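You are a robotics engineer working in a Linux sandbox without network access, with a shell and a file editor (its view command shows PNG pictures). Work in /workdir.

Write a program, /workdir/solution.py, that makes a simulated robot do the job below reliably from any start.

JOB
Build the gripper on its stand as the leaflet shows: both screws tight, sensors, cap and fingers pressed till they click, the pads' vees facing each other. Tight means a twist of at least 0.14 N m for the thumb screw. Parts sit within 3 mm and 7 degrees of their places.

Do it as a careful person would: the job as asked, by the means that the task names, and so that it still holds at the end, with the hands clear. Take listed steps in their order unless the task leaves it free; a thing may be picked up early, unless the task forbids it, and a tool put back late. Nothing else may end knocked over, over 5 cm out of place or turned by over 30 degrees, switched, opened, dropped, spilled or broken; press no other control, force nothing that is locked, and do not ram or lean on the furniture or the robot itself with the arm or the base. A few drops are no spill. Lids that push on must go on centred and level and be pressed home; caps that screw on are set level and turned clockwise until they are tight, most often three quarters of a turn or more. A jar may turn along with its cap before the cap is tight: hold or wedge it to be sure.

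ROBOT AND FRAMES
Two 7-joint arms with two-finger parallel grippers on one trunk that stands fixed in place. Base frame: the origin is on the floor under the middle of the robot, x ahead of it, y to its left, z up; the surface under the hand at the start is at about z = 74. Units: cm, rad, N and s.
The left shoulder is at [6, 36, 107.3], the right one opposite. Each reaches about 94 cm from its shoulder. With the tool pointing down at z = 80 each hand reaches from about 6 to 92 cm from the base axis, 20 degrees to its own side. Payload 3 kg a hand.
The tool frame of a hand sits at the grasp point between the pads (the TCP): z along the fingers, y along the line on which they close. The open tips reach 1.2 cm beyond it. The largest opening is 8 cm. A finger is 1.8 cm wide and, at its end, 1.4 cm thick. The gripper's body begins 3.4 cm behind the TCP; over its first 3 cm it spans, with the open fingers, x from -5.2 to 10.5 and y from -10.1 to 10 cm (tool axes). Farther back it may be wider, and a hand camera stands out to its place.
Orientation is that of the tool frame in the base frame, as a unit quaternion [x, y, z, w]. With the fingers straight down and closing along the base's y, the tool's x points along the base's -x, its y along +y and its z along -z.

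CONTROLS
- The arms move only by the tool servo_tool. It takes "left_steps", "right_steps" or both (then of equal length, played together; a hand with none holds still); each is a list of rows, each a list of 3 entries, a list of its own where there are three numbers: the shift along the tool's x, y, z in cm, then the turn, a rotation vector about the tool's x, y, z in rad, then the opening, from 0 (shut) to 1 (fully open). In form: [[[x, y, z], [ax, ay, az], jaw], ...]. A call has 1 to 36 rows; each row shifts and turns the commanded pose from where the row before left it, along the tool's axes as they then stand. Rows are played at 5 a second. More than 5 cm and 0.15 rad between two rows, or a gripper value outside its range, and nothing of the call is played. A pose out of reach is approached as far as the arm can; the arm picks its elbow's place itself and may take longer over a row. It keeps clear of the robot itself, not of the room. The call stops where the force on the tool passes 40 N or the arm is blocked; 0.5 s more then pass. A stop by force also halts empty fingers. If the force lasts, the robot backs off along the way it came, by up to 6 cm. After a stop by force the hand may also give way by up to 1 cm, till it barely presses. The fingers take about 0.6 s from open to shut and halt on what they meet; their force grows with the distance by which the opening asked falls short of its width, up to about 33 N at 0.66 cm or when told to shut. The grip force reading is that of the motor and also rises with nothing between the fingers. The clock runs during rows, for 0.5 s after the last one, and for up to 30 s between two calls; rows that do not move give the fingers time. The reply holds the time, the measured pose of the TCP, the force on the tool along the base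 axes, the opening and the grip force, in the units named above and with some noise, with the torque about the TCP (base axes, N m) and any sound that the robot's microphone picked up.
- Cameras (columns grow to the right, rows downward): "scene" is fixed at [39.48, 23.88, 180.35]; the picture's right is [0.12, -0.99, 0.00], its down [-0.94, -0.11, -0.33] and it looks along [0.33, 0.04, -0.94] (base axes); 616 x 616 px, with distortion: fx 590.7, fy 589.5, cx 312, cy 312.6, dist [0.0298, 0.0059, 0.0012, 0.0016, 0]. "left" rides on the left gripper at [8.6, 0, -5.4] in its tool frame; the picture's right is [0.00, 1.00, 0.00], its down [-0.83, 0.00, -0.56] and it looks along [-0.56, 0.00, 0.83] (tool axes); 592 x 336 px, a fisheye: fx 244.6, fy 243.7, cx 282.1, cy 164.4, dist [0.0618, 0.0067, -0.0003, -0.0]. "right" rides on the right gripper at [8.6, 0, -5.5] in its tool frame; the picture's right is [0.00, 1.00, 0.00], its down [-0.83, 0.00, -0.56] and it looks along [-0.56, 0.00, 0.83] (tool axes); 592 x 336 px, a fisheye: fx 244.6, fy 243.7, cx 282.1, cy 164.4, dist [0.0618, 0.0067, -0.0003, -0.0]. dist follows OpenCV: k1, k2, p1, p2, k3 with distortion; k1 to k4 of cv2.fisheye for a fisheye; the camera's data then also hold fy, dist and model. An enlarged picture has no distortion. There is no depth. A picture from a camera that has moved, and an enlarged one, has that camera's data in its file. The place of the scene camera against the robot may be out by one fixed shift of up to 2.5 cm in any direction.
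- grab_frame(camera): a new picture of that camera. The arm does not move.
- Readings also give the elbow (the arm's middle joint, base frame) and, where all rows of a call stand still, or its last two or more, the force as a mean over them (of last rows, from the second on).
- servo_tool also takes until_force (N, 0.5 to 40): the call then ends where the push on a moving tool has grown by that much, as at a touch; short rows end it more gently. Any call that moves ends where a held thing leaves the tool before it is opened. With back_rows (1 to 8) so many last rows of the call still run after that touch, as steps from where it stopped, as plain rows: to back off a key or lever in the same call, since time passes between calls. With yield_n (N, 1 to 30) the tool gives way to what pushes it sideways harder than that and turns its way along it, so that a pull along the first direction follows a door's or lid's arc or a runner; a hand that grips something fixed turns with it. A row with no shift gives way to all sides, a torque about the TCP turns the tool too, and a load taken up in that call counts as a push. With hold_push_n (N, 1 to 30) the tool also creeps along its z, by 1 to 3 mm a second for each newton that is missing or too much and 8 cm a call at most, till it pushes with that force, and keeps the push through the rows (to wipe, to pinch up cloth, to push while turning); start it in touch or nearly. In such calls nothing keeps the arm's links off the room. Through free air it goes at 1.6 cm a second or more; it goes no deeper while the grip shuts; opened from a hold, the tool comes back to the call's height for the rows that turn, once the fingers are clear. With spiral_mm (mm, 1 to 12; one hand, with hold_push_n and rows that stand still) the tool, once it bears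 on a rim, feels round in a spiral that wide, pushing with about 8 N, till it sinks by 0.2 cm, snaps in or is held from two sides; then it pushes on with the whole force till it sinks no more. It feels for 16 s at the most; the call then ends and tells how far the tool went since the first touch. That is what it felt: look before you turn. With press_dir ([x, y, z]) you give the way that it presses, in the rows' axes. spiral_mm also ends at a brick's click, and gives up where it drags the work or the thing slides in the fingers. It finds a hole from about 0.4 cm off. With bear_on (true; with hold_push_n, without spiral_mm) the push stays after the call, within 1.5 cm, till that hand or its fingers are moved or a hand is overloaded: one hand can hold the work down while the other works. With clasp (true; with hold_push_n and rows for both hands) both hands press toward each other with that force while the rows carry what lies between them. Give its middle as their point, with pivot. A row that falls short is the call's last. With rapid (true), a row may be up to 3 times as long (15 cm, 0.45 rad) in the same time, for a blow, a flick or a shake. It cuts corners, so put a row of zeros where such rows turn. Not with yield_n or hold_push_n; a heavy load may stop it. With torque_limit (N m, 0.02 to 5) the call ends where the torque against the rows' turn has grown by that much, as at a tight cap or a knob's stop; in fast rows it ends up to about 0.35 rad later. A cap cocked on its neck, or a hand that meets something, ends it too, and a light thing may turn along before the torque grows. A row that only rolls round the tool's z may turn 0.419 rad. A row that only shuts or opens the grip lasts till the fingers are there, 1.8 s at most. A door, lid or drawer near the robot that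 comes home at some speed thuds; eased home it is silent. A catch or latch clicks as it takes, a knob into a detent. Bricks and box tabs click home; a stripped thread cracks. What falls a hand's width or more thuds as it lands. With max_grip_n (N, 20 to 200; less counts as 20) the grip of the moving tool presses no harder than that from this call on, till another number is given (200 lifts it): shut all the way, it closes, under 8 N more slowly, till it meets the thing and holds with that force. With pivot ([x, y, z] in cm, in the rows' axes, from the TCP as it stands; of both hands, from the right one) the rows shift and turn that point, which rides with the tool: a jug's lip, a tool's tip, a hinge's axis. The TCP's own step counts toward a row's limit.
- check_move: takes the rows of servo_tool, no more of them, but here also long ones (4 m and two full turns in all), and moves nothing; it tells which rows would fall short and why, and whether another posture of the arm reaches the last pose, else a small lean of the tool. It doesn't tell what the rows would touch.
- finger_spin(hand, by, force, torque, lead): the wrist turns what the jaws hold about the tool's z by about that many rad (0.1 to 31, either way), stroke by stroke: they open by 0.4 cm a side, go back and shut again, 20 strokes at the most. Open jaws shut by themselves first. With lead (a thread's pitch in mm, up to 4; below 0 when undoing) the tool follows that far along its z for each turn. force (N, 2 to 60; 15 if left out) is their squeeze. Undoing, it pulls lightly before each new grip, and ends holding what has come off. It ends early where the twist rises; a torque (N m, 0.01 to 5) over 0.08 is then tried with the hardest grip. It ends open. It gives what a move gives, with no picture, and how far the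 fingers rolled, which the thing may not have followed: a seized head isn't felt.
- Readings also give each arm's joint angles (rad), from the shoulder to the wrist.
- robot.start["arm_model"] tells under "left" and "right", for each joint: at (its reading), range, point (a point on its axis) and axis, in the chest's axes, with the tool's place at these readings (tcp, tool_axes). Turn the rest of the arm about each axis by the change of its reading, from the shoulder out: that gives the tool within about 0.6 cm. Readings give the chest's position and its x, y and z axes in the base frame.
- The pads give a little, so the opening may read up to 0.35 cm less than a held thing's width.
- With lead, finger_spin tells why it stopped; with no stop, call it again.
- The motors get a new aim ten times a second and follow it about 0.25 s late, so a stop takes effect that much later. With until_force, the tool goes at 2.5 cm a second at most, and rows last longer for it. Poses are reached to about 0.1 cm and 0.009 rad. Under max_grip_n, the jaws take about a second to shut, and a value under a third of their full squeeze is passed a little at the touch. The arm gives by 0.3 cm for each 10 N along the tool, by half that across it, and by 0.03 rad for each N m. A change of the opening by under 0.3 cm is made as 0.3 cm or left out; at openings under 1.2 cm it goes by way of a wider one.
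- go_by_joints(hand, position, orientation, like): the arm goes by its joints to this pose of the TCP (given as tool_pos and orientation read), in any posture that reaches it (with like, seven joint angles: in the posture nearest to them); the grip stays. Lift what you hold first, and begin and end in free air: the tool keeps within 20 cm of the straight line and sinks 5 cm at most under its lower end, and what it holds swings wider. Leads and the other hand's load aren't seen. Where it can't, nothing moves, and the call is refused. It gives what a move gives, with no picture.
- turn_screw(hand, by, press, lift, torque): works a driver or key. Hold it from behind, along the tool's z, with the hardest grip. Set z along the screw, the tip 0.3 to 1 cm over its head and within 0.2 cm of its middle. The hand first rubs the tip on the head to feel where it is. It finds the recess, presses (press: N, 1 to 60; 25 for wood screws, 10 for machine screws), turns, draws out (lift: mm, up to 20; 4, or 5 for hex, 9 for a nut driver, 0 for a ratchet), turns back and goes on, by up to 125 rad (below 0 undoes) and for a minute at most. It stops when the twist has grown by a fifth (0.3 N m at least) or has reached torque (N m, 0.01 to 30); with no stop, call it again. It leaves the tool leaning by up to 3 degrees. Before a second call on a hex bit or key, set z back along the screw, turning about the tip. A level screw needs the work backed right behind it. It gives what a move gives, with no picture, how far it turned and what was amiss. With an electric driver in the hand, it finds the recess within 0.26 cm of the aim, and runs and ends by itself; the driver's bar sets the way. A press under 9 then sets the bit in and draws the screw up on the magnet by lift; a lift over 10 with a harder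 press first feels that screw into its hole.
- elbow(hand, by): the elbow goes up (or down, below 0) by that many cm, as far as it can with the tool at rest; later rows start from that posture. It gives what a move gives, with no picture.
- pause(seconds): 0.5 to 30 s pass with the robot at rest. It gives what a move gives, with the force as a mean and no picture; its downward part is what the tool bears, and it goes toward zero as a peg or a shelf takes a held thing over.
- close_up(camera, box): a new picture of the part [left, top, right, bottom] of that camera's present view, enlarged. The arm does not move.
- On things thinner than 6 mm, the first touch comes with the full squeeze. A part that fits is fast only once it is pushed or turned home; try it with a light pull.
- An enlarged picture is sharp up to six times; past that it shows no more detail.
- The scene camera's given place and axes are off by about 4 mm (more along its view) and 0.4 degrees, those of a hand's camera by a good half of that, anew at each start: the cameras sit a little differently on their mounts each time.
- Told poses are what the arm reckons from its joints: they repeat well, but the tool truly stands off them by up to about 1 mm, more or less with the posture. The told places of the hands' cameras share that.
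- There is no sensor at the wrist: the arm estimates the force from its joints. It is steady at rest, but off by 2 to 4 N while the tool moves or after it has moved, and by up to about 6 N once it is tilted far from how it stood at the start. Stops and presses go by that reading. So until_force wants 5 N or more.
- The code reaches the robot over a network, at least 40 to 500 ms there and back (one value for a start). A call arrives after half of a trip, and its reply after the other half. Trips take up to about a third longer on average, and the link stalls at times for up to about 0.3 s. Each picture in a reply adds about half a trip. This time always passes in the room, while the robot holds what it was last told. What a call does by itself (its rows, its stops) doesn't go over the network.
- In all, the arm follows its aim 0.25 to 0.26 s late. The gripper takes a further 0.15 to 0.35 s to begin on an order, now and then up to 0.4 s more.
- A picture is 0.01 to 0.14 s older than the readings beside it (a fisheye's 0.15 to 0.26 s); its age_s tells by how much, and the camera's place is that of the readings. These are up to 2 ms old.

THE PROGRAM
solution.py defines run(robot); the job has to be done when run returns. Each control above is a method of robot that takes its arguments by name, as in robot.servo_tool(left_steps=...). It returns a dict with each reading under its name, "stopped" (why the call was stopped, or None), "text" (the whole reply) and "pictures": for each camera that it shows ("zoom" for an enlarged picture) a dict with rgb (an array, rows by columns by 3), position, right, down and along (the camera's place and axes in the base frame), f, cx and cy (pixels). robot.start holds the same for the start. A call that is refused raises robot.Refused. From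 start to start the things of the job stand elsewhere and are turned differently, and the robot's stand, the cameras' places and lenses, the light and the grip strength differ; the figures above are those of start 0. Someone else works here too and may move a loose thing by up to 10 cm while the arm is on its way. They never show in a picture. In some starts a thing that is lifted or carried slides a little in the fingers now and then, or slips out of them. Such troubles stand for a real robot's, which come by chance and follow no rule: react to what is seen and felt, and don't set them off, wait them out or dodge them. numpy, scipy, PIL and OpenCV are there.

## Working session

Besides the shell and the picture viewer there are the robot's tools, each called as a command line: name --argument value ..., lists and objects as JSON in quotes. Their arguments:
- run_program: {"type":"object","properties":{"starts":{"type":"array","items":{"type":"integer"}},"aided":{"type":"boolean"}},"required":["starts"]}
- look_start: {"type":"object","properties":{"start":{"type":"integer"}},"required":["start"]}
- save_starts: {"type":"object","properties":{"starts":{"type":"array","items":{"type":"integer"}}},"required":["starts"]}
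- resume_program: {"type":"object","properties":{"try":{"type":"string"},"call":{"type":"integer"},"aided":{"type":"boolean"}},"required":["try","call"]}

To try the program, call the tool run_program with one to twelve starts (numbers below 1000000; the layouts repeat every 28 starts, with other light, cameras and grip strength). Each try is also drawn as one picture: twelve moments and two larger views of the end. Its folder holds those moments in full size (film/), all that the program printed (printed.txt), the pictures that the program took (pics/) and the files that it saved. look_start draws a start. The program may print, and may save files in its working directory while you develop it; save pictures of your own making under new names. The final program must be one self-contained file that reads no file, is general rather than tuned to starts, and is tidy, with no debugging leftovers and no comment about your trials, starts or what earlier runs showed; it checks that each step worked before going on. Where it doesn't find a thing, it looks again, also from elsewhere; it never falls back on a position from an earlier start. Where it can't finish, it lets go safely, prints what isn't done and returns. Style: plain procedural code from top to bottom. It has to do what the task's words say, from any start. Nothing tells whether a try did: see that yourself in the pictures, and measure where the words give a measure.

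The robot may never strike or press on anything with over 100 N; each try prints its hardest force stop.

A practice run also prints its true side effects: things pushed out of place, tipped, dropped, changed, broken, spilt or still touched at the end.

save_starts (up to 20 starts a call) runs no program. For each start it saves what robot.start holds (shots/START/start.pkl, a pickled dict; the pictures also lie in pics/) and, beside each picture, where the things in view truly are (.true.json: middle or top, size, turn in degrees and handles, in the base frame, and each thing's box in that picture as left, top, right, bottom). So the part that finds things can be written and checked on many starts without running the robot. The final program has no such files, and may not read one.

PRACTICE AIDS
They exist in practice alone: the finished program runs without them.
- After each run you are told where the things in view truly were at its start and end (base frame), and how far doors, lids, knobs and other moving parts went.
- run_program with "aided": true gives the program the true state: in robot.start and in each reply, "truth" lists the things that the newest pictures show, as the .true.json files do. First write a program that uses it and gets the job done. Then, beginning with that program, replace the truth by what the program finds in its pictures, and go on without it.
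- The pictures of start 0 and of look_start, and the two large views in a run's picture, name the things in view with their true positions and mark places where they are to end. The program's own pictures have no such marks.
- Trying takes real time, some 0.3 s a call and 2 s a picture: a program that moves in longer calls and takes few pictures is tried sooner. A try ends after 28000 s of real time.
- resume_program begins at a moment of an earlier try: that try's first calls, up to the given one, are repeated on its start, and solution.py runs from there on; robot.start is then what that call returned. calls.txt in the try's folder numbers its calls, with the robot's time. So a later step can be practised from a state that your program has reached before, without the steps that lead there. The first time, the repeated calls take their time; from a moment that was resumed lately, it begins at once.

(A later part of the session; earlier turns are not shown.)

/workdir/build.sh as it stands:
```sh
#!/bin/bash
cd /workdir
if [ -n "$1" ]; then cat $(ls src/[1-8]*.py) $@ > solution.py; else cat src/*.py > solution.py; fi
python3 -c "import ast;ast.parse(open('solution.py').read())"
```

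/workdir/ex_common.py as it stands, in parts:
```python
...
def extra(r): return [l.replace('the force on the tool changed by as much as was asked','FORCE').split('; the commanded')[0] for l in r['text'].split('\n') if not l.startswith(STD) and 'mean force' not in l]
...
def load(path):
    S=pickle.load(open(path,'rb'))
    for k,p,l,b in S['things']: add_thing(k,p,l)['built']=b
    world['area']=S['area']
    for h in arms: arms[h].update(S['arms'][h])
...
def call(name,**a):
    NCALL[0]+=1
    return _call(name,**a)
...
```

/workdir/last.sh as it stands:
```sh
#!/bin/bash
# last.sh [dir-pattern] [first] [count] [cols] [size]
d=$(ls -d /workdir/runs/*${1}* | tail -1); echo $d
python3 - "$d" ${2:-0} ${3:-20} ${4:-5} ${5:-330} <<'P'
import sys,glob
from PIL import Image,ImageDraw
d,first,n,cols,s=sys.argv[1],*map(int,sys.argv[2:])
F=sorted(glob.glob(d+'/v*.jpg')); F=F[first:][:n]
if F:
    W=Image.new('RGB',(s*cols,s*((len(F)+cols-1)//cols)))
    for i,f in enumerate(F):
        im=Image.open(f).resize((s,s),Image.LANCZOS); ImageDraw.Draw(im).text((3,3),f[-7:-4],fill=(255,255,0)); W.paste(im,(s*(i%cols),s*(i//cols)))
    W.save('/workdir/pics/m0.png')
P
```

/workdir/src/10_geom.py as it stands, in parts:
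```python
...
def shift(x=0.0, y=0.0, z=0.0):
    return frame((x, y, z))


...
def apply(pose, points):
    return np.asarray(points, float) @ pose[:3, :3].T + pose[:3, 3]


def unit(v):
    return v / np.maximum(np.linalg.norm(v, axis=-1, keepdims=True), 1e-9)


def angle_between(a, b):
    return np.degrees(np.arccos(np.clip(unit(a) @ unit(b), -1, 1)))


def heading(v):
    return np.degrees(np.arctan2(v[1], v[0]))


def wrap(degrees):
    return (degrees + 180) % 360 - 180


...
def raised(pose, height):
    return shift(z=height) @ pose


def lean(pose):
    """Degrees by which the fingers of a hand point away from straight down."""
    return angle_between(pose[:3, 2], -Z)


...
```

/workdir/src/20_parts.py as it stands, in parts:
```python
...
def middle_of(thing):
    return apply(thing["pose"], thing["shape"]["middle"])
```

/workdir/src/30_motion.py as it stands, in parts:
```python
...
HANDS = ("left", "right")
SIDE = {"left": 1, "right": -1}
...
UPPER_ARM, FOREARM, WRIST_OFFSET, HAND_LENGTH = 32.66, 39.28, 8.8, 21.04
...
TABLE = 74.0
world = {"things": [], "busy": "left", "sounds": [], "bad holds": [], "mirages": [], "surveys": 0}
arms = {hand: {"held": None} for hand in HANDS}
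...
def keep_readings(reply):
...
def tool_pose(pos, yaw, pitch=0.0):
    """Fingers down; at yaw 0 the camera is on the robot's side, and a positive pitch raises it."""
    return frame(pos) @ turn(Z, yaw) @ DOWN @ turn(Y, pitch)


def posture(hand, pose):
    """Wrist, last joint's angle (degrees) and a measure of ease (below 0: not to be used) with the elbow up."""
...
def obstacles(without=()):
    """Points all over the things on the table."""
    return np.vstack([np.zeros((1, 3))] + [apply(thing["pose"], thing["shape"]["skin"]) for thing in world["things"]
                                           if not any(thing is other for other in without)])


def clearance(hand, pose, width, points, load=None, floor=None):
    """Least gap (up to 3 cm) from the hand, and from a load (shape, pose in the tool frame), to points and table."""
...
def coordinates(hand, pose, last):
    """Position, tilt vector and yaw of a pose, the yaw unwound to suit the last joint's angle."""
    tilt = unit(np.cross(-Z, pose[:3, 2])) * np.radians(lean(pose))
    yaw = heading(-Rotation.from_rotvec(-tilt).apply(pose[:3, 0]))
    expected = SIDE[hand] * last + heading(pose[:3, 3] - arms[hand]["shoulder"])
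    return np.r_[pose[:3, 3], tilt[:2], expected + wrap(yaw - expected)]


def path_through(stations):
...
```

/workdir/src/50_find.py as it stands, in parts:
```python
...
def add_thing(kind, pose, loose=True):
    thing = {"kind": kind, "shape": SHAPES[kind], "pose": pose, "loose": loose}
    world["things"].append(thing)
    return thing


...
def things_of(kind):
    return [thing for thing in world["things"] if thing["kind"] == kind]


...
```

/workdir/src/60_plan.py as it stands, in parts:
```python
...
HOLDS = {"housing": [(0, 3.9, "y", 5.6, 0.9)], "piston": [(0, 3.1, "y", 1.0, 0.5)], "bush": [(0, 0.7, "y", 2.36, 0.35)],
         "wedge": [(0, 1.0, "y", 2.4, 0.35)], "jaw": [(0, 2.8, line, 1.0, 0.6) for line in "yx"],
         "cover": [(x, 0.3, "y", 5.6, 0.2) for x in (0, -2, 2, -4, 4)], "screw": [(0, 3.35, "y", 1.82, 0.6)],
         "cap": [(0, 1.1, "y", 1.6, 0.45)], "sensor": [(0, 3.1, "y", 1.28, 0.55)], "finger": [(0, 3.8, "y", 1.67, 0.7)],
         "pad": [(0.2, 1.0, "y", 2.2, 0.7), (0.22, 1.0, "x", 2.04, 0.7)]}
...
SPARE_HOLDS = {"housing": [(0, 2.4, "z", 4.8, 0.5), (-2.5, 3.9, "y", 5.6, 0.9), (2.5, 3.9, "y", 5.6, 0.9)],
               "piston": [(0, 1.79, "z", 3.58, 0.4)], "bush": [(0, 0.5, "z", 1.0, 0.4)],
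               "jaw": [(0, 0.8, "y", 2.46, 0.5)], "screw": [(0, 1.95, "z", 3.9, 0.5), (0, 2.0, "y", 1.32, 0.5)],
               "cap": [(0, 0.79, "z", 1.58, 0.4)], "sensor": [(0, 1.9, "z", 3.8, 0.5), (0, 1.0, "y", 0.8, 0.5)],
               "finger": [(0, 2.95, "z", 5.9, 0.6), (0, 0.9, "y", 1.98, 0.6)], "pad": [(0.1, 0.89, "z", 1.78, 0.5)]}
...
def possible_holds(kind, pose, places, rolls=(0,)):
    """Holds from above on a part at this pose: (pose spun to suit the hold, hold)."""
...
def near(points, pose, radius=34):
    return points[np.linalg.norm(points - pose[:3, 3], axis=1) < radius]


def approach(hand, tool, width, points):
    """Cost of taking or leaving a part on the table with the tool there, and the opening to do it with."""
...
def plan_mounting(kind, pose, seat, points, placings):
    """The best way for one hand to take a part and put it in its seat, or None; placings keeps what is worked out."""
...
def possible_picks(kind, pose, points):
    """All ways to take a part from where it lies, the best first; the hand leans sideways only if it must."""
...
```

```bash
cd /workdir; sed -n '/>> screw/,$p' runs/021_start1/log.txt | head -40; echo; sed -n '/>> cover/,$p' runs/021_start3/log.txt | head -75
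```

```text
132:23 >> screw left (0 3.35 y 0 80)
134:23 look screw (.57 .54 .11) [ .06 -.08 -.03]
136:24 at part [-.07  .05 -.02] False
137:24 width 1.68 1.82
141:24 in hand [-.74  .01  1.37] ray 1.36 19.71 (.53 .68)
141:24 refit cover [-.07 -.03 -.01] -.13 .73 117.77
142:25 entry [-.04 -.02  1.62]
143:25 down [-.04  .01  .59] [-1.6  .7 -1. ] []
147:25 refit cover [ .07  .08 -.01] .43 .90 12.16
147:25 refit screw [ .13 -.16  .  ] .00 .12 93.11
147:25 refit screw [-.12  .19 -.01] -.00 .10 93.11
150:26 refit cover [-.12 -.05 -.  ] -.19 .76 147.57
150:26 refit screw [ .02 -.18  .  ] -.00 .19 68.98
150:26 refit screw [ .11 -.1   .  ] -.02 .34 68.98
150:27 !! SETBACK the screw is not in its seat [76.42  8.31 9.3 ]
156:29 missing []
156:29 >> screw right (0 3.35 y 0 73)
159:29 look screw (.55 .52 .06) [ .17 -.11 -.03]
161:30 at part [.04 .03 .  ] False
162:30 width 1.65 1.82
166:30 in hand [-.09  .01 -.01] ray .07 -1.74 (.44 .52)
166:30 refit cover [-.01 -.04 -.  ] -.13 .84 62.19
167:31 entry [-.01 -.04  1.65]
168:31 down [ .06 -.04  .54] [-2.4 -.8  1.3] []
170:31 !! SETBACK no free way for the right hand [78.39 1.85 88.33]
172:31 missing []
172:31 >> moving the screw left (0 1.95 z 0 -90) [76.54 33.34]
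172:31 !! SETBACK no free way for the right hand [78.47 1.78 91.35]
174:31 missing []
174:31 >> moving the screw left (0 1.95 z 0 -90) [76.54 33.34]
174:31 !! SETBACK no free way for the right hand [78.42 1.75 94.29]
176:31 missing []
176:31 >> moving the screw left (0 1.95 z 0 -90) [76.54 33.34]
176:31 !! SETBACK no free way for the right hand [78.4  1.79 97.33]
178:31 missing []
178:31 >> moving the screw left (0 1.95 z 0 -90) [76.54 33.34]
178:31 !! SETBACK no free way for the right hand [ 78.46  1.73 10.32]
180:31 missing []
180:31 >> moving the screw left (0 1.95 z 0 -90) [76.54 33.34]
180:31 !! SETBACK no free way for the right hand [ 78.5   1.83 103.33]

113:19 >> cover left (0 .30 y 0 0)
115:19 look cover (.82) [-.16  .26  .05]
117:20 at part [-.01 -.07 -.03] False
118:20 width 5.58 5.60
120:20 !! SETBACK the cover slipped out of the fingers [72.02 14.   86.33]
121:20 !! SETBACK the cover slipped out of the fingers [72.72 3.   76.79]
127:22 missing []
127:22 >> cover left (0 .30 y 0 0)
129:22 look cover (.90) [-.01  .12 -.02]
131:23 at part [-.02  .02  .1 ] False
132:23 width 5.58 5.60
135:23 in hand [-.05  .06 -.03] ray .02 -.21 (.88 .88)
135:23 refit housing [-.01 -.02 -.  ] .05 .88 135.13
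136:24 entry [ .02 -.04  2.31]
137:24 down [ .09 -.01 -.02] [-1.2 -.7 -1.1] ['row 8 (left hand): FORCE']
140:24 refit cover [ .11  .03 -.02] .30 .91 225.00
140:24 refit cover [-.   -.04 -.06] -.13 .93 225.54
140:25 >> moving the screw right (0 1.95 z 0 -90) [75.2  -8.08]
143:25 look screw (.61) [ .23 -.09 -.  ]
145:26 at part [-.03  .04 -.13] False
146:26 width 3.82 3.90
151:26 >> screw right (0 3.35 y 0 60)
153:26 look screw (.49 .47 .11) [.11 .47 .03]
155:27 at part [-.04  .06 -.05] False
156:27 width 1.66 1.82
159:27 in hand [-.23  .05  .04] ray .21 .15 (.95 .51)
159:27 refit cover [-.19  .13 -.  ] -.12 .92 24.42
160:28 entry [-.03 -.03  1.61]
161:28 down [-.06 -.02  .47] [-2.6 -6.1 -1. ] []
166:28 refit cover [ .05 -.07 -.01] .17 .91 118.17
166:28 refit screw [ .1  -.27  .  ] .00 .33 92.74
166:28 refit screw [-.02 -.1   .  ] .03 .58 92.74
169:29 spin [-.14 -.08 -.41] ['fingers rolled: 18.5', 'strokes: 7']
170:29 spin [-.21 -.15 -.7 ] ['fingers rolled: 15.708', 'strokes: 6']
171:29 spin [-.11 -.29 -.67] ['fingers rolled: 12.566', 'strokes: 6']
172:29 spin [-.33 -.08 -.54] ['fingers rolled: 15.708', 'strokes: 6']
173:29 !! SETBACK the screw does not get tight [73.85  5.8  88.43]
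179:31 missing []
179:31 >> moving the screw right (0 1.95 z 0 -90) [ 59.62 -2.  ]
182:31 look screw (.62) [ .08  .01 -.02]
184:32 at part [-.06  .04 -.2 ] True
185:32 width 3.82 3.90
190:32 >> screw left (0 3.35 y 0 60)
193:32 look screw (.58 .55 .11) [ .15 -.1  -.02]
195:33 at part [ .09 -.06 -.01] False
196:33 width 1.66 1.82
200:33 in hand [.02 .01 .58] ray .32 -.34 (.23 .36)
200:33 refit cover [-.09 -.16 -.  ] -.95 .86 82.04
201:34 entry [.12 .11 1.49]
202:34 down [-.    .08  1.36] [-3.5 -1.2 -2.1] ['row 3 (left hand): FORCE']
203:34 spiral [-.67 -.03  .83] [-2.1 -1.3 -.7] ['the left went: [-.72, -.07, -.54]', 'row 4 (left hand): SANK']
207:34 refit cover [ .11  .1  -.01] 1.05 .81 117.45
207:34 refit screw [ .   -.02 -.  ] .01 .52 9.86
207:34 refit screw [-.  . -.] -.01 .07 81.43
210:35 refit cover [-.09 -.12 -.01] .28 .73 146.23
210:35 refit screw [ .04  .01 -.  ] .01 .59 52.39
210:35 refit screw [-.    .01 -.  ] -.01 .32 59.72
210:36 !! SETBACK the screw is not in its seat [71.61  3.18 9.3 ]
229:38 missing []
229:38 !! SETBACK the screw cannot be taken [ 73.59 -42.53 10.2 ]
235:40 missing []
235:40 !! SETBACK the screw cannot be taken [ 73.32 -42.6   94.4 ]
241:42 missing []
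241:42 !! SETBACK the screw cannot be taken [ 73.06 -42.59  94.41]
247:44 missing []
247:44 !! SETBACK the screw cannot be taken [ 72.85 -42.64  94.38]
253:46 missing []
253:46 !! SETBACK the screw cannot be taken [ 72.65 -42.69  94.35]
259:48 missing []
259:48 !! SETBACK the screw cannot be taken [ 72.48 -42.72  94.33]
265:50 missing []
265:50 !! SETBACK the screw cannot be taken [ 72.26 -42.77  94.32]
271:52 missing []
271:52 !! SETBACK the screw cannot be taken [ 72.15 -42.82  94.28]
```

```bash
cd /workdir; ls -l --time-style=full-iso runs/021_start0/{solution.py,v001.jpg,log.txt,film.png} runs/020_start0/{solution.py,log.txt,film.png}; sed -n '165,174p' runs/021_start3/calls.txt; tail -1 runs/021_start3/calls.txt; grep -n spin runs/018*/log.txt runs/020*/log.txt; ./last.sh 021_start3 26 10 5 330
```

```text
-rw-r--r-- 1 agent agent 1113334 1970-01-01 00:00:00.000000000 +0000 runs/020_start0/film.png
-rw-r--r-- 1 agent agent   77264 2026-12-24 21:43:01.848987840 +0000 runs/020_start0/solution.py
-rw-r--r-- 1 agent agent 1117713 1970-01-01 00:00:00.000000000 +0000 runs/021_start0/film.png
-rw-r--r-- 1 agent agent    7328 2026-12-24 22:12:11.717995213 +0000 runs/021_start0/log.txt
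-rw-r--r-- 1 agent agent   81966 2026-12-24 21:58:53.724500554 +0000 runs/021_start0/solution.py
-rw-r--r-- 1 agent agent   71322 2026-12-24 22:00:33.253961623 +0000 runs/021_start0/v001.jpg
165 380.1 s servo_tool
166 380.2 s close_up
167 381.7 s servo_tool
168 383.5 s servo_tool
169 447.0 s finger_spin
170 508.8 s finger_spin
171 570.5 s finger_spin
172 639.8 s finger_spin
173 640.8 s servo_tool
174 642.0 s servo_tool
272 858.2 s servo_tool
/workdir/runs/021_start3ls: cannot access 'runs/020_start0/log.txt': No such file or directory
grep: runs/018*/log.txt: No such file or directory
grep: runs/020*/log.txt: No such file or directory
```

View /workdir/pics/m0.png

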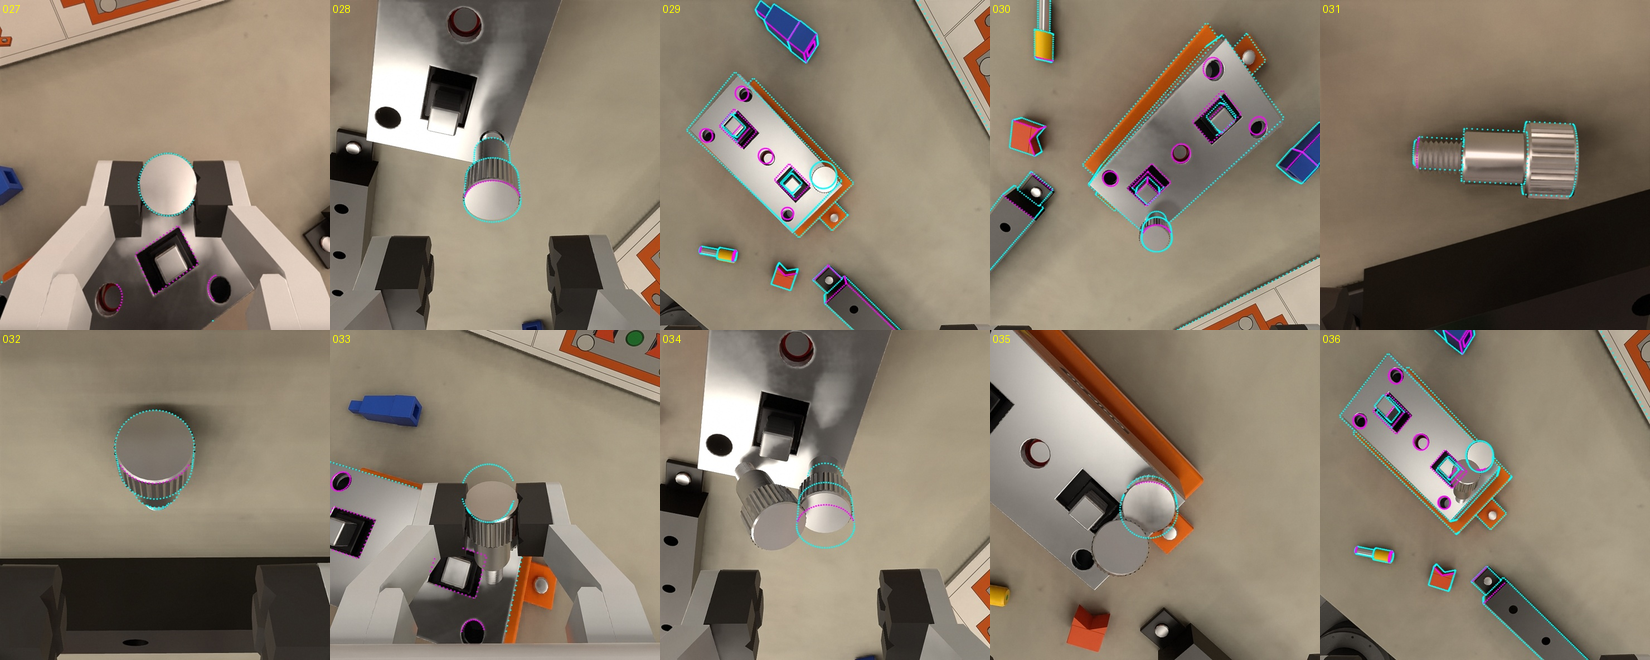

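```bash
cd /workdir; cat > ex.py <<'E'


def run(robot):
    world['robot']=robot; keep_readings(robot.start)
    for h,a in arms.items(): a.update(shoulder=np.array([6,36*SIDE[h],107.3]),aim=a['pose'],opening=a['width'])
    hand='right' if arms['right']['pose'][2,3]<arms['left']['pose'][2,3] else 'left'
    arm=arms[hand]
    print(hand,arm['pose'][:3,3],lean(arm['pose']),np.degrees(arm['joints']),arm['width'])
    def T(r): return np.array(r[hand+'_wrist_torque'])
    for k in range(2):
        r=call('finger_spin',hand=hand,by=20,force=15,torque=0.17,lead=1.25)
        print(arm['pose'][:3,3],r['t'],extra(r))
        if r['stopped']: break
    print(r['text'])
    def row(a,g,n=1,**o): return call('servo_tool',**{hand+'_steps':[[[0,0,0],[0,0,a],g]]*n},**o)
    r=row(-0.1,0.4,6); print('open',T(r),np.degrees(arm['joints'][6]))
    r=row(0,0,6); print('shut',T(r),arm['width'],r[hand+'_gripper_force'],arm['force'])
    for k in range(10):
        r=row(0.03,0,2); r2=row(0,0,3); print(k,T(r),T(r2),np.degrees(arm['joints'][6]).round(1),extra(r))
    r=row(0,0.4,6); print('open',T(r))
    for tq in (0.17,0.2):
        r=call('finger_spin',hand=hand,by=5,force=15,torque=tq,lead=1.25); print(tq,arm['pose'][:3,3],r['t'],extra(r))
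E
./build.sh ex_common.py ex.py
```

```text
(no output)
```

resume_program --try "021_start3" --call 168

```text
start 3: the program ran to its end; ended at 623 s after 27 calls; force stops 0; side effects: none; picture: runs/022_start3/film.png
truly, at the start (base frame, cm): gripper housing middle [58.5, 19.0, 76.4], turned 82.0 degrees; steel piston middle [67.7, 23.9, 75.8], turned -62.0 degrees; brass bush middle [74.2, 24.9, 74.5], turned -154.0 degrees; red wedge middle [67.1, 28.4, 74.6], turned 5.0 degrees; base jaw middle [74.1, -26.9, 75.6], turned 104.0 degrees; orange vee pad middle [63.5, 1.5, 74.9], turned -154.0 degrees; base jaw middle [74.1, -5.2, 75.6], turned 58.0 degrees; orange vee pad middle [57.1, -29.1, 74.9], turned -22.0 degrees; cover plate middle [71.4, 45.5, 75.4], turned -72.0 degrees; blue finger middle [81.1, 18.0, 74.9], turned 99.0 degrees; blue finger middle [86.7, -22.7, 74.9], turned -54.0 degrees; thumb screw middle [81.0, -7.4, 74.8], turned -150.0 degrees; yellow sensor middle [68.2, -34.4, 74.6], turned 5.0 degrees; thumb screw middle [61.8, -24.0, 74.8], turned -57.0 degrees; yellow sensor middle [60.2, 8.4, 74.6], turned 124.0 degrees; grease cap middle [66.7, -26.0, 77.0], turned -90.0 degrees
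truly, at the end (base frame, cm): gripper housing middle [72.0, 10.0, 79.4], turned -91.0 degrees; steel piston middle [72.0, 10.0, 79.8], turned 56.0 degrees; brass bush middle [72.0, 10.0, 79.9], turned -6.0 degrees; red wedge middle [72.1, 10.0, 81.0], turned -91.0 degrees; base jaw middle [72.0, 7.0, 82.0], turned -91.0 degrees; orange vee pad middle [63.5, 1.5, 74.9], turned -154.0 degrees; base jaw middle [72.1, 12.9, 82.0], turned 89.0 degrees; orange vee pad middle [57.1, -29.1, 74.9], turned -22.0 degrees; cover plate middle [72.0, 10.0, 82.0], turned 88.0 degrees; blue finger middle [81.1, 18.0, 74.9], turned 99.0 degrees; blue finger middle [86.7, -22.7, 74.9], turned -54.0 degrees; thumb screw middle [74.0, 5.7, 83.0], turned 44.0 degrees; yellow sensor middle [68.2, -34.4, 74.6], turned 5.0 degrees; thumb screw middle [61.8, -24.0, 74.8], turned -57.0 degrees; yellow sensor middle [60.2, 8.4, 74.6], turned 124.0 degrees; grease cap middle [66.7, -26.0, 77.0], turned -90.0 degrees
left [74.12  5.87 85.94] 0.22917135422575272 [ 14.9   50.31  12.49  74.71 -11.29  56.32 -45.61] 3.17
[73.99  5.83 85.45] 445.9 ['fingers rolled: 18.5', 'strokes: 7']
[74.03  5.77 85.1 ] 522.5 ['fingers rolled: 14.608', 'strokes: 8', 'stopped: the twist at the wrist rose to the torque asked for']
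t: 522.5
left_tool_pos: [74.03, 5.77, 85.1]
left_orientation: [0.949, 0.316, 0.006, -0.005]
left_ft_force: [-1.1, -1.9, -1.2]
left_mean force: [-1.1, -1.81, -1.14]
left_wrist_torque: [0.15, 0.12, 0.19]
left_gripper_width: 2.81
left_gripper_force: 0.1
left_joint angles: [0.148, 0.918, 0.386, 1.302, -0.384, 0.991, -1.892]
left_elbow: [35.01, 28.52, 120.4]
right_tool_pos: [39.86, -49.77, 102.09]
right_orientation: [0.003, 1.0, 0.001, 0.003]
right_ft_force: [-0.1, -1.2, -2.4]
right_mean force: [-0.09, -1.22, -2.34]
right_wrist_torque: [-0.08, -0.11, -0.01]
right_gripper_width: 2.56
right_gripper_force: 0.0
right_joint angles: [-0.241, -0.51, -0.148, 2.712, -0.086, 0.934, -0.314]
right_elbow: [-2.41, -35.2, 138.91]
chest position: [-0.0, -0.01, 107.31]
chest axes: [[1.0, 0.0, 0.0], [0.0, 1.0, 0.0], [0.0, 0.0, 1.0]]
fingers rolled: 14.608
strokes: 8
stopped: the twist at the wrist rose to the torque asked for
open [-0.05 -0.08  0.19] -76.37527409093873
shut [-0.04 -0.04  0.2 ] 1.66 41.0 [-0.8  0.7 -0.3]
0 [ 0.14 -0.15  0.22] [ 0.16 -0.09  0.22] -79.4 []
1 [ 0.31 -0.04  0.24] [ 0.3  -0.07  0.2 ] -82.7 []
2 [0.13 0.1  0.31] [0.11 0.08 0.22] -85.8 []
3 [0.13 0.08 0.26] [0.13 0.   0.16] -88.9 []
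4 [0.18 0.02 0.42] [0.13 0.08 0.32] -92.0 []
5 [0.23 0.08 0.44] [0.26 0.02 0.25] -95.4 []
6 [0.22 0.12 0.39] [ 0.04 -0.16  0.25] -98.4 []
7 [ 0.3  -0.04  0.35] [ 0.2  -0.09  0.23] -101.6 []
8 [ 0.25 -0.26  0.37] [ 0.24 -0.24  0.33] -104.6 []
9 [ 0.29 -0.15  0.3 ] [ 0.18 -0.19  0.29] -108.1 []
open [ 0.3  -0.15  0.17]
0.17 [74.01  5.8  85.12] 594.6 ['fingers rolled: 4.992', 'strokes: 6']
0.2 [74.02  5.7  85.19] 623.0 ['fingers rolled: 3.299', 'strokes: 4', 'stopped: the twist at the wrist rose to the torque asked for']
```

```bash
cd /workdir; cat off.py; cat pl.sh; cat > t.py <<'E'
from off import *
load('runs/021_start0/state_163_cover.pkl')
cover=things_of('cover')[0]; goal=cover['pose']@shift(-4.2,-2.05,-0.7)
for part in things_of('screw'):
    p=plan_mounting('screw',part['pose'],goal,obstacles([part]),{})
    if not p: continue
    print(p['hand'],p['hold']['name'],p['cost'])
    if p['hand']!='right': continue
    hand='right'; arm=arms[hand]
    tool=raised(p['goal']@p['hold']['grasp'],3.8)
    print(tool[:3,3],tool[:3,2],posture(hand,tool))
    place = tool_pose(arms[hand]["shoulder"] * [1, 1, 0] + [34, SIDE[hand] * 14, TABLE + 28], 0)
    s=coordinates(hand,tool,posture(hand,tool)[1]); e=coordinates(hand,place,posture(hand,place)[1]); print(s,e)
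    for pose in path_through([s,np.r_[s[:2],102,s[3:]],e]): print(pose[:3,3],round(lean(pose)),np.array(posture(hand,pose)[1:]),round(clearance(hand,pose,3,obstacles()),1))
E
./build.sh ex_common.py; python3 t.py
```

```text
import glob,pickle,json,sys,time
dbg=show=tru=dump=lambda *a:None
exec(''.join(open(f).read() for f in sorted(glob.glob('src/[1-8]*.py'))))
from PIL import Image

for h,a in arms.items(): a['shoulder']=np.array([6,36*SIDE[h],107.3])
np.set_printoptions(precision=2,suppress=True,linewidth=170)
def draw(view,items,scale=1,others=()):
    im=np.ascontiguousarray(view['rgb'].clip(0,255).astype(np.uint8))
    if scale!=1: im=cv2.resize(im,None,fx=scale,fy=scale,interpolation=cv2.INTER_CUBIC)
    for shape,pose in items:
        idx,o=visible_edges(shape,pose,view['pose'][:3,3],[i for i in items if i[1] is not pose]+list(others))
        for p,oo in zip(project(view,apply(pose,shape['edges'][idx,:3])),o):
            p=(p+.5)*scale-.5
            if abs(p).max()<5000: cv2.circle(im,(int(p[0]*16),int(p[1]*16)),12,(0,255,255) if oo else (255,0,255),-1,cv2.LINE_AA,4)
    return im
def tile(ims,cols,s,out='pics/m0.png'):
    W=Image.new('RGB',(s*cols,s*((len(ims)+cols-1)//cols)))
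    for i,im in enumerate(ims):
        W.paste(Image.fromarray(im.clip(0,255).astype(np.uint8)).resize((s,s),Image.LANCZOS),(s*(i%cols),s*(i//cols)))
    W.save(out)
def revive(v):
    v=dict(v); v['rgb']=v['rgb'].astype(np.float32); v['tone']=cv2.GaussianBlur(np.sqrt(v['rgb']+4)*16,(0,0),0.9); v.setdefault('hand',[]); return v
def truth(n): return json.load(open('shots/%d/pics/000_scene.true.json'%n))['things']
export OMP_NUM_THREADS=1 OPENBLAS_NUM_THREADS=1
python3 pl.py 31 41 29 38 39 > /tmp/a & python3 pl.py 44 52 45 50 55 > /tmp/b; wait; cat /tmp/a /tmp/b | sed 's/0\././g'Traceback (most recent call last):
  File "/workdir/t.py", line 2, in <module>
    load('runs/021_start0/state_163_cover.pkl')
    ^^^^
NameError: name 'load' is not defined. Did you mean: 'float'?
```

```bash
cd /workdir; cat >> off.py <<'E'
def load(path):
    S=pickle.load(open(path,'rb')); world['things']=[]
    for k,p,l,b in S['things']: add_thing(k,p,l)['built']=b
    world['area']=S['area']
    for h in arms: arms[h].update(S['arms'][h])
E
python3 t.py
```

```text
right (0, 3.35, 'y', 0, 60) 6.330114642009946
[73.53 20.79 88.62] [ 0.87 -0.01 -0.5 ] (array([55.66, 12.19, 99.88]), np.float64(-84.22073743908436), np.float64(1.0462728357999325))
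[ 73.53  20.79  88.62  -0.01  -1.05 179.49] [ 40. -50. 102.   0.  -0.  -0.]
[73.53 20.79 91.97] 60 [-85.79   1.23] 3.0
[73.53 20.79 95.31] 60 [-87.84   1.35] 3.0
[73.53 20.79 98.66] 60 [-90.25   1.41] 3.0
[ 73.53  20.79 102.  ] 60 [-92.96   1.41] 3.0
[ 72.52  18.64 102.  ] 58 [-85.89   1.55] 3.0
[ 71.5  16.5 102. ] 56 [-79.75   1.39] 3.0
[ 70.48  14.35 102.  ] 55 [-74.26   1.25] 3.0
[ 69.47  12.21 102.  ] 53 [-69.28   1.11] 3.0
[ 68.45  10.06 102.  ] 51 [-64.77   0.97] 3.0
[ 67.44   7.92 102.  ] 49 [-60.69   0.84] 3.0
[ 66.42   5.77 102.  ] 47 [-57.03   0.71] 3.0
[ 65.4    3.63 102.  ] 46 [-53.79   0.58] 3.0
[ 64.39   1.48 102.  ] 44 [-50.96   0.46] 3.0
[ 63.37  -0.66 102.  ] 42 [-48.57   0.34] 3.0
[ 62.35  -2.81 102.  ] 40 [-46.59   0.23] 3.0
[ 61.34  -4.95 102.  ] 38 [-45.03   0.14] 3.0
[ 60.32  -7.1  102.  ] 36 [-43.86   0.06] 3.0
[ 59.31  -9.24 102.  ] 35 [-43.04  -0.01] 3.0
[ 58.29 -11.39 102.  ] 33 [-42.52  -0.04] 3.0
[ 57.27 -13.53 102.  ] 31 [-42.24  -0.06] 3.0
[ 56.26 -15.68 102.  ] 29 [-42.1   -0.04] 3.0
[ 55.24 -17.82 102.  ] 27 [-42.01   0.02] 3.0
[ 54.23 -19.97 102.  ] 25 [-41.87   0.1 ] 3.0
[ 53.21 -22.11 102.  ] 24 [-41.62   0.22] 3.0
[ 52.19 -24.26 102.  ] 22 [-41.19   0.37] 3.0
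[ 51.18 -26.4  102.  ] 20 [-40.56   0.55] 3.0
[ 50.16 -28.55 102.  ] 18 [-39.72   0.46] 3.0
[ 49.15 -30.69 102.  ] 16 [-38.68   0.34] 3.0
[ 48.13 -32.84 102.  ] 15 [-37.46   0.25] 3.0
[ 47.11 -34.98 102.  ] 13 [-36.07   0.18] 3.0
[ 46.1  -37.13 102.  ] 11 [-34.53   0.14] 3.0
[ 45.08 -39.27 102.  ] 9 [-32.85   0.13] 3.0
[ 44.06 -41.42 102.  ] 7 [-31.04   0.14] 3.0
[ 43.05 -43.56 102.  ] 5 [-29.09   0.18] 3.0
[ 42.03 -45.71 102.  ] 4 [-27.     0.24] 3.0
[ 41.02 -47.85 102.  ] 2 [-24.77   0.32] 3.0
[ 40. -50. 102.] 0 [-22.38   0.42] 3.0
left (0, 3.35, 'y', 0, 80) 6.716929154013276
```

```bash
cd /workdir; python3 - <<'E'
from PIL import Image
F=['runs/021_start1/v024.jpg','runs/021_start1/v025.jpg','runs/021_start1/v026.jpg','runs/021_start0/v030.jpg','runs/021_start0/v034.jpg','runs/021_start0/v035.jpg']
W=Image.new('RGB',(1650,1100))
for i,f in enumerate(F): W.paste(Image.open(f).resize((550,550)),(550*(i%3),550*(i//3)))
W.save('pics/m0.png')
import pickle
S=pickle.load(open('shots/0/start.pkl','rb'))
print(S['arm_model']['left']['range'])
E
```

```text
[[-2.86234, 2.86234], [-1.72788, 1.72788], [-2.86234, 2.86234], [0.10472, 3.03687], [-2.86234, 2.86234], [-0.57596, 3.12414], [-3.64774, 2.07694]]
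```

View /workdir/pics/m0.png

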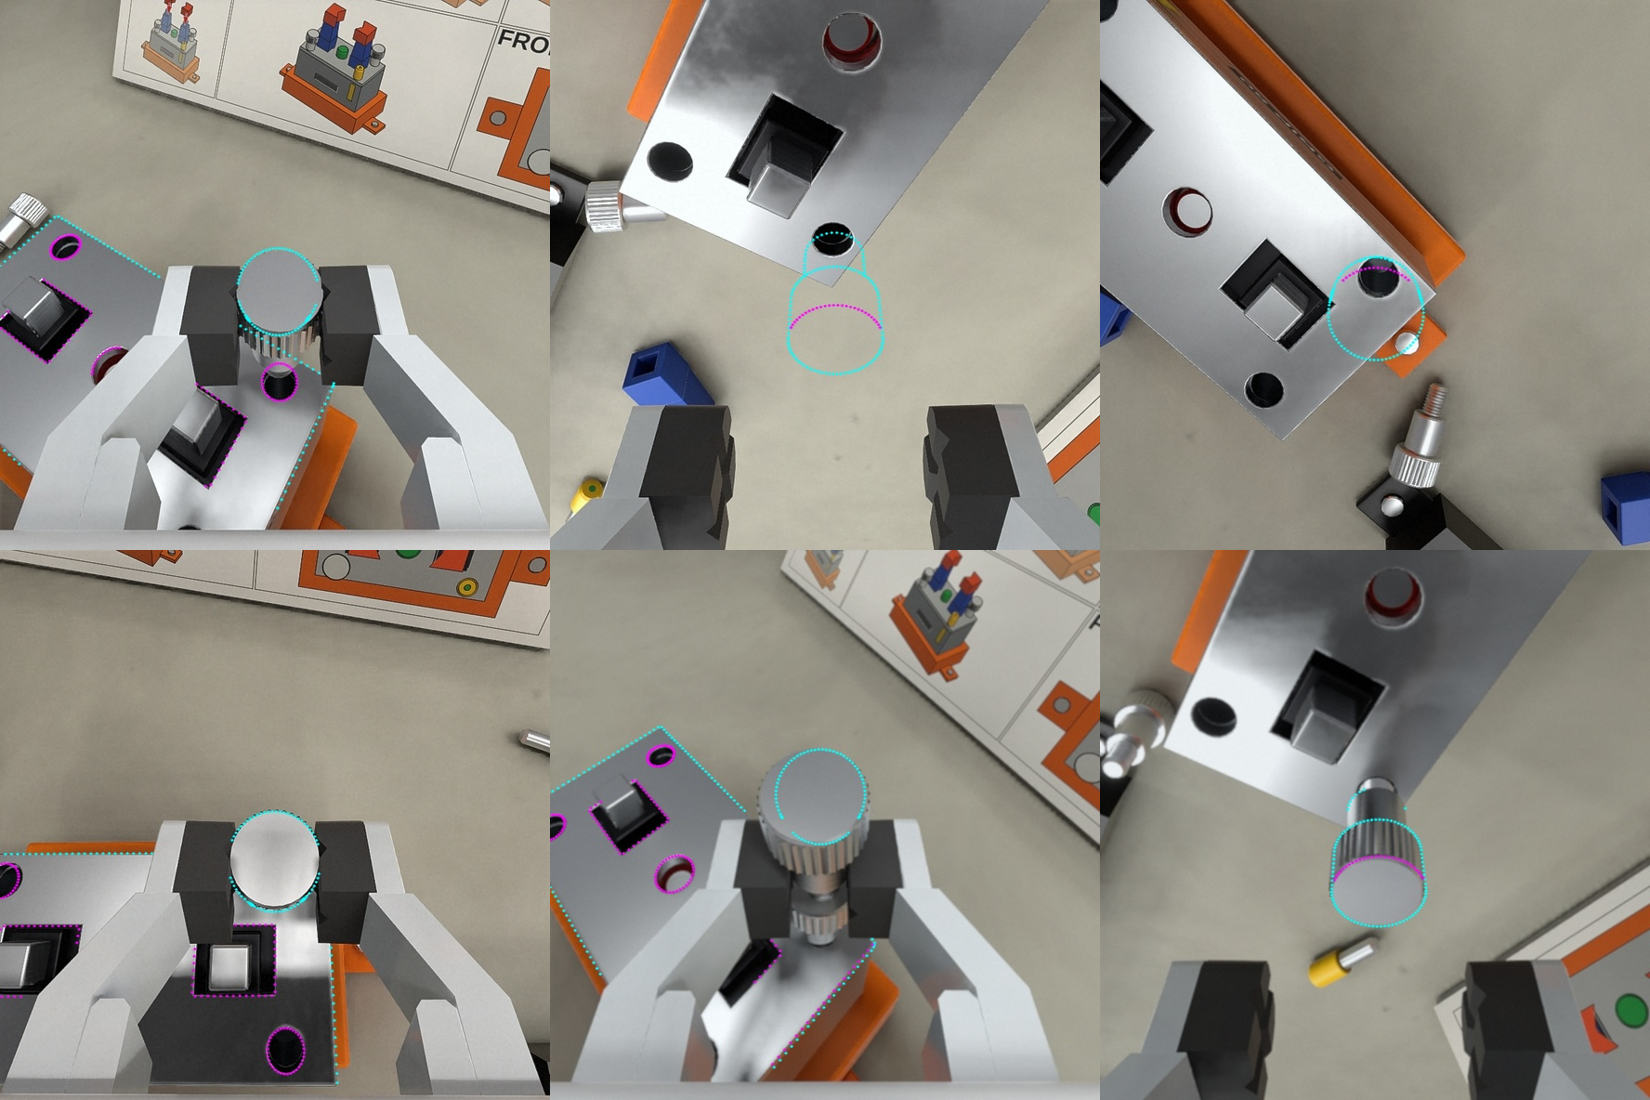

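```bash
cd /workdir; python3 - <<'E'
import json,pickle
T=json.load(open('shots/2/pics/000_scene.true.json'))
print([k for k in T]); 
for t in T['things']: print({k:v for k,v in t.items() if k!='box'})
from off import *
load('runs/021_start2/state_029_survey.pkl')
for t in world['things']:
    p=t['pose']; print(t['kind'],middle_of(t),'x',round(heading(p[:3,0])),'z',round(heading(p[:3,2])),p[2,2].round(2))
E
```

```text
['time_s', 'things']
{'name': 'gripper housing', 'centre': [73.6, 35.1, 76.4], 'size': [11.0, 5.6, 4.8], 'yaw': -84.0, 'tilt': 0, 'foot_top_z': [74.0, 78.8]}
{'name': 'steel piston', 'centre': [65.2, 22.7, 75.8], 'size': [2.0, 2.0, 3.6], 'yaw': 76.0, 'tilt': 0, 'foot_top_z': [74.0, 77.6]}
{'name': 'brass bush', 'centre': [84.9, 26.1, 74.5], 'size': [2.4, 2.4, 1.0], 'yaw': -102.0, 'tilt': 0, 'foot_top_z': [74.0, 75.0]}
{'name': 'red wedge', 'centre': [88.8, 41.5, 74.6], 'size': [3.2, 2.4, 1.3], 'yaw': 82.0, 'tilt': 0, 'foot_top_z': [74.0, 75.3]}
{'name': 'base jaw', 'centre': [86.1, 1.1, 75.6], 'size': [3.7, 2.5, 3.3], 'yaw': -112.0, 'tilt': 0, 'foot_top_z': [74.0, 77.3]}
{'name': 'orange vee pad', 'centre': [78.3, -14.6, 74.9], 'size': [2.0, 2.2, 1.8], 'yaw': 73.0, 'tilt': 0, 'foot_top_z': [74.0, 75.8]}
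{'name': 'base jaw', 'centre': [63.1, -4.5, 75.6], 'size': [3.7, 2.5, 3.3], 'yaw': 33.0, 'tilt': 0, 'foot_top_z': [74.0, 77.3]}
{'name': 'orange vee pad', 'centre': [60.9, -15.4, 74.9], 'size': [2.0, 2.2, 1.8], 'yaw': 31.0, 'tilt': 0, 'foot_top_z': [74.0, 75.8]}
{'name': 'cover plate', 'centre': [64.6, 48.6, 74.2], 'size': [11.0, 5.6, 0.5], 'yaw': -88.0, 'tilt': 0, 'foot_top_z': [74.0, 74.5]}
{'name': 'blue finger', 'centre': [65.8, 6.2, 74.9], 'size': [2.0, 2.0, 5.9], 'yaw': -153.0, 'tilt': 94, 'foot_top_z': [73.7, 76.1]}
{'name': 'blue finger', 'centre': [64.8, 16.4, 74.9], 'size': [2.0, 2.0, 5.9], 'yaw': -111.0, 'tilt': 94, 'foot_top_z': [73.7, 76.1]}
{'name': 'thumb screw', 'centre': [83.2, -20.4, 74.7], 'size': [1.8, 1.8, 3.9], 'yaw': -168.0, 'tilt': 81, 'foot_top_z': [73.4, 76.1]}
{'name': 'yellow sensor', 'centre': [65.5, -26.7, 74.6], 'size': [1.3, 1.3, 3.8], 'yaw': -119.0, 'tilt': 90, 'foot_top_z': [74.0, 75.3]}
{'name': 'thumb screw', 'centre': [87.3, 5.1, 74.8], 'size': [1.8, 1.8, 3.9], 'yaw': -167.0, 'tilt': 81, 'foot_top_z': [73.4, 76.1]}
{'name': 'yellow sensor', 'centre': [59.9, -23.7, 74.6], 'size': [1.3, 1.3, 3.8], 'yaw': 85.0, 'tilt': 90, 'foot_top_z': [74.0, 75.3]}
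{'name': 'grease cap', 'centre': [71.7, -21.0, 77.0], 'size': [1.6, 1.6, 1.6], 'yaw': -90.0, 'tilt': 0, 'foot_top_z': [76.2, 77.8]}
stand [76.95 14.88 75.88] x 90 z -172 1.0
leaflet [107.33   6.96  87.22] x -93 z -157 1.0
rack [ 71.65 -10.76  75.33] x 90 z -113 1.0
cap [ 71.66 -20.76  77.01] x 90 z -113 1.0
finger [65.71  6.05 74.9 ] x 25 z -153 -0.05
finger [64.67 16.29 74.97] x 71 z -112 -0.05
wedge [88.77 41.34 74.66] x 81 z -157 1.0
pad [ 60.79 -15.17  74.9 ] x -149 z -28 1.0
pad [ 78.28 -14.4   74.91] x -107 z 152 1.0
sensor [ 59.96 -23.48  74.63] x 82 z -100 -0.0
sensor [ 65.49 -26.57  74.62] x -109 z 67 -0.0
bush [84.87 25.98 74.51] x 16 z -114 1.0
housing [73.54 35.03 76.45] x 95 z -154 1.0
cover [64.51 48.51 74.27] x 92 z 157 1.0
rest [75.48 48.44 74.62] x 90 z -82 1.0
jaw [63.02 -4.26 75.66] x -147 z -34 1.0
jaw [85.94  0.95 75.67] x 68 z -170 1.0
screw [ 83.2  -20.16  74.78] x -41 z -41 0.17
screw [87.14  5.07 74.78] x 62 z 62 0.17
piston [65.12 22.56 75.8 ] x 0 z 17 1.0
```

```bash
cd /workdir; cat > t.py <<'E'
from off import *
load('runs/021_start2/state_029_survey.pkl')
t=things_of('screw')[1]
pts=near(obstacles([t]),t['pose'])
for rolls in ((0,),(-6,6),(-12,12),(-18,18)):
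  n=0
  for spun,hold in possible_holds('screw',t['pose'],HOLDS['screw']+SPARE_HOLDS['screw'],rolls):
    n+=1
    for hand in HANDS:
        tool=spun@hold['grasp']; e=posture(hand,tool)[2]
        if e>-0.5:
            gaps=[(round(clearance(hand,tool,hold['width']+.7,apply(o['pose'],o['shape']['skin']),floor=TABLE-1),1),o['kind']) for o in world['things'] if o is not t]
            print(hand,hold['name'],hold['roll'],round(e,2),min(gaps),approach(hand,tool,hold['width'],pts))
  print(rolls,n)
print(len(possible_picks('screw',t['pose'],pts)))
E
python3 t.py | head -40
```

```text
(0,) 46
left (0, 1.95, 'z', 0, -110) 6.0 -0.41 (np.float64(-1.3), 'stand') (inf, 4.6)
left (0, 1.95, 'z', 180, 112) -6.0 -0.17 (np.float64(-0.6), 'jaw') (inf, 4.6)
left (0, 1.95, 'z', 180, 123) -6.0 -0.23 (np.float64(-0.6), 'jaw') (inf, 4.6)
(-6, 6) 88
left (0, 1.95, 'z', 180, 112) -12.0 -0.38 (np.float64(-0.7), 'jaw') (inf, 4.6)
(-12, 12) 74
(-18, 18) 26
0
```

```bash
cd /workdir; cat > t.py <<'E'
from off import *
load('runs/021_start2/state_029_survey.pkl')
t=things_of('screw')[1]
def terms(hand, pose):
    shoulder, axis = arms[hand]["shoulder"], pose[:3, 2]
    flange = pose[:3, 3] - HAND_LENGTH * axis
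    outward = forearm = unit((flange - shoulder) * [1, 1, 0])
    for _ in range(3):
        out = unit(forearm - forearm @ axis * axis)
        wrist = flange - WRIST_OFFSET * out
        span = np.linalg.norm(wrist - shoulder)
        ahead = (wrist - shoulder) / span
        dip = np.arccos(min((FOREARM ** 2 + span ** 2 - UPPER_ARM ** 2) / (2 * FOREARM * span), 1)) + 0.21
        forearm = np.cos(dip) * ahead + np.sin(dip) * unit(ahead * ahead[2] - Z)
    last = wrap(SIDE[hand] * np.degrees(np.arctan2(-out @ pose[:3, 1], -out @ pose[:3, 0])) + 45) - 45
    return np.array([span,last,angle_between(forearm, axis),angle_between(out, outward)])
for spun,hold in possible_holds('screw',t['pose'],SPARE_HOLDS['screw'][:1],(0,-6,6)):
    tool=spun@hold['grasp']
    if tool[0,2]>0.3: print(hold['name'],hold['roll'],tool[:3,2],terms('left',tool))
E
python3 t.py | head -40; python3 - <<'E'
import pickle,numpy as np
np.set_printoptions(precision=3,suppress=True)
S=pickle.load(open('/workdir/shots/0/start.pkl','rb'))
for k,v in S['arm_model']['left'].items(): print(k,np.array(v).tolist())
E
```

```text
(0, 1.95, 'z', 0, -110) 6.0 [ 0.33 -0.11 -0.94] [72.51 -8.55 45.98 20.17]
(0, 1.95, 'z', 180, 112) -6.0 [ 0.36 -0.12 -0.93] [  72.03 -189.13   43.5    22.13]
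(0, 1.95, 'z', 180, 123) -6.0 [ 0.5  -0.21 -0.84] [  69.89 -194.76   17.21   32.94]
at [0.02496, -0.36669, 0.08796, 2.6337, 0.04119, 0.87301, 0.08116]
range [[-2.86234, 2.86234], [-1.72788, 1.72788], [-2.86234, 2.86234], [0.10472, 3.03687], [-2.86234, 2.86234], [-0.57596, 3.12414], [-3.64774, 2.07694]]
point [[6.0, 36.0, 0.0], [6.0, 36.0, 0.0], [-5.33, 36.28, 29.5], [2.33, 35.37, 32.45], [36.92, 32.23, 14.11], [36.92, 32.23, 14.11], [45.7, 31.52, 3.42]]
axis [[0.0, 0.0, -1.0], [0.0249, 0.9997, 0.0], [0.3584, -0.0089, -0.9335], [0.1068, 0.9938, 0.0315], [-0.7642, 0.0618, 0.642], [0.0805, 0.9968, -0.0001], [-0.0007, 0.0001, 1.0]]
slides [False, False, False, False, False, False, False]
tcp [45.71, 31.52, -6.58]
tool_axes [[-1.0, -0.0006, -0.0007], [-0.0006, 1.0, -0.0001], [0.0007, -0.0001, -1.0]]
```

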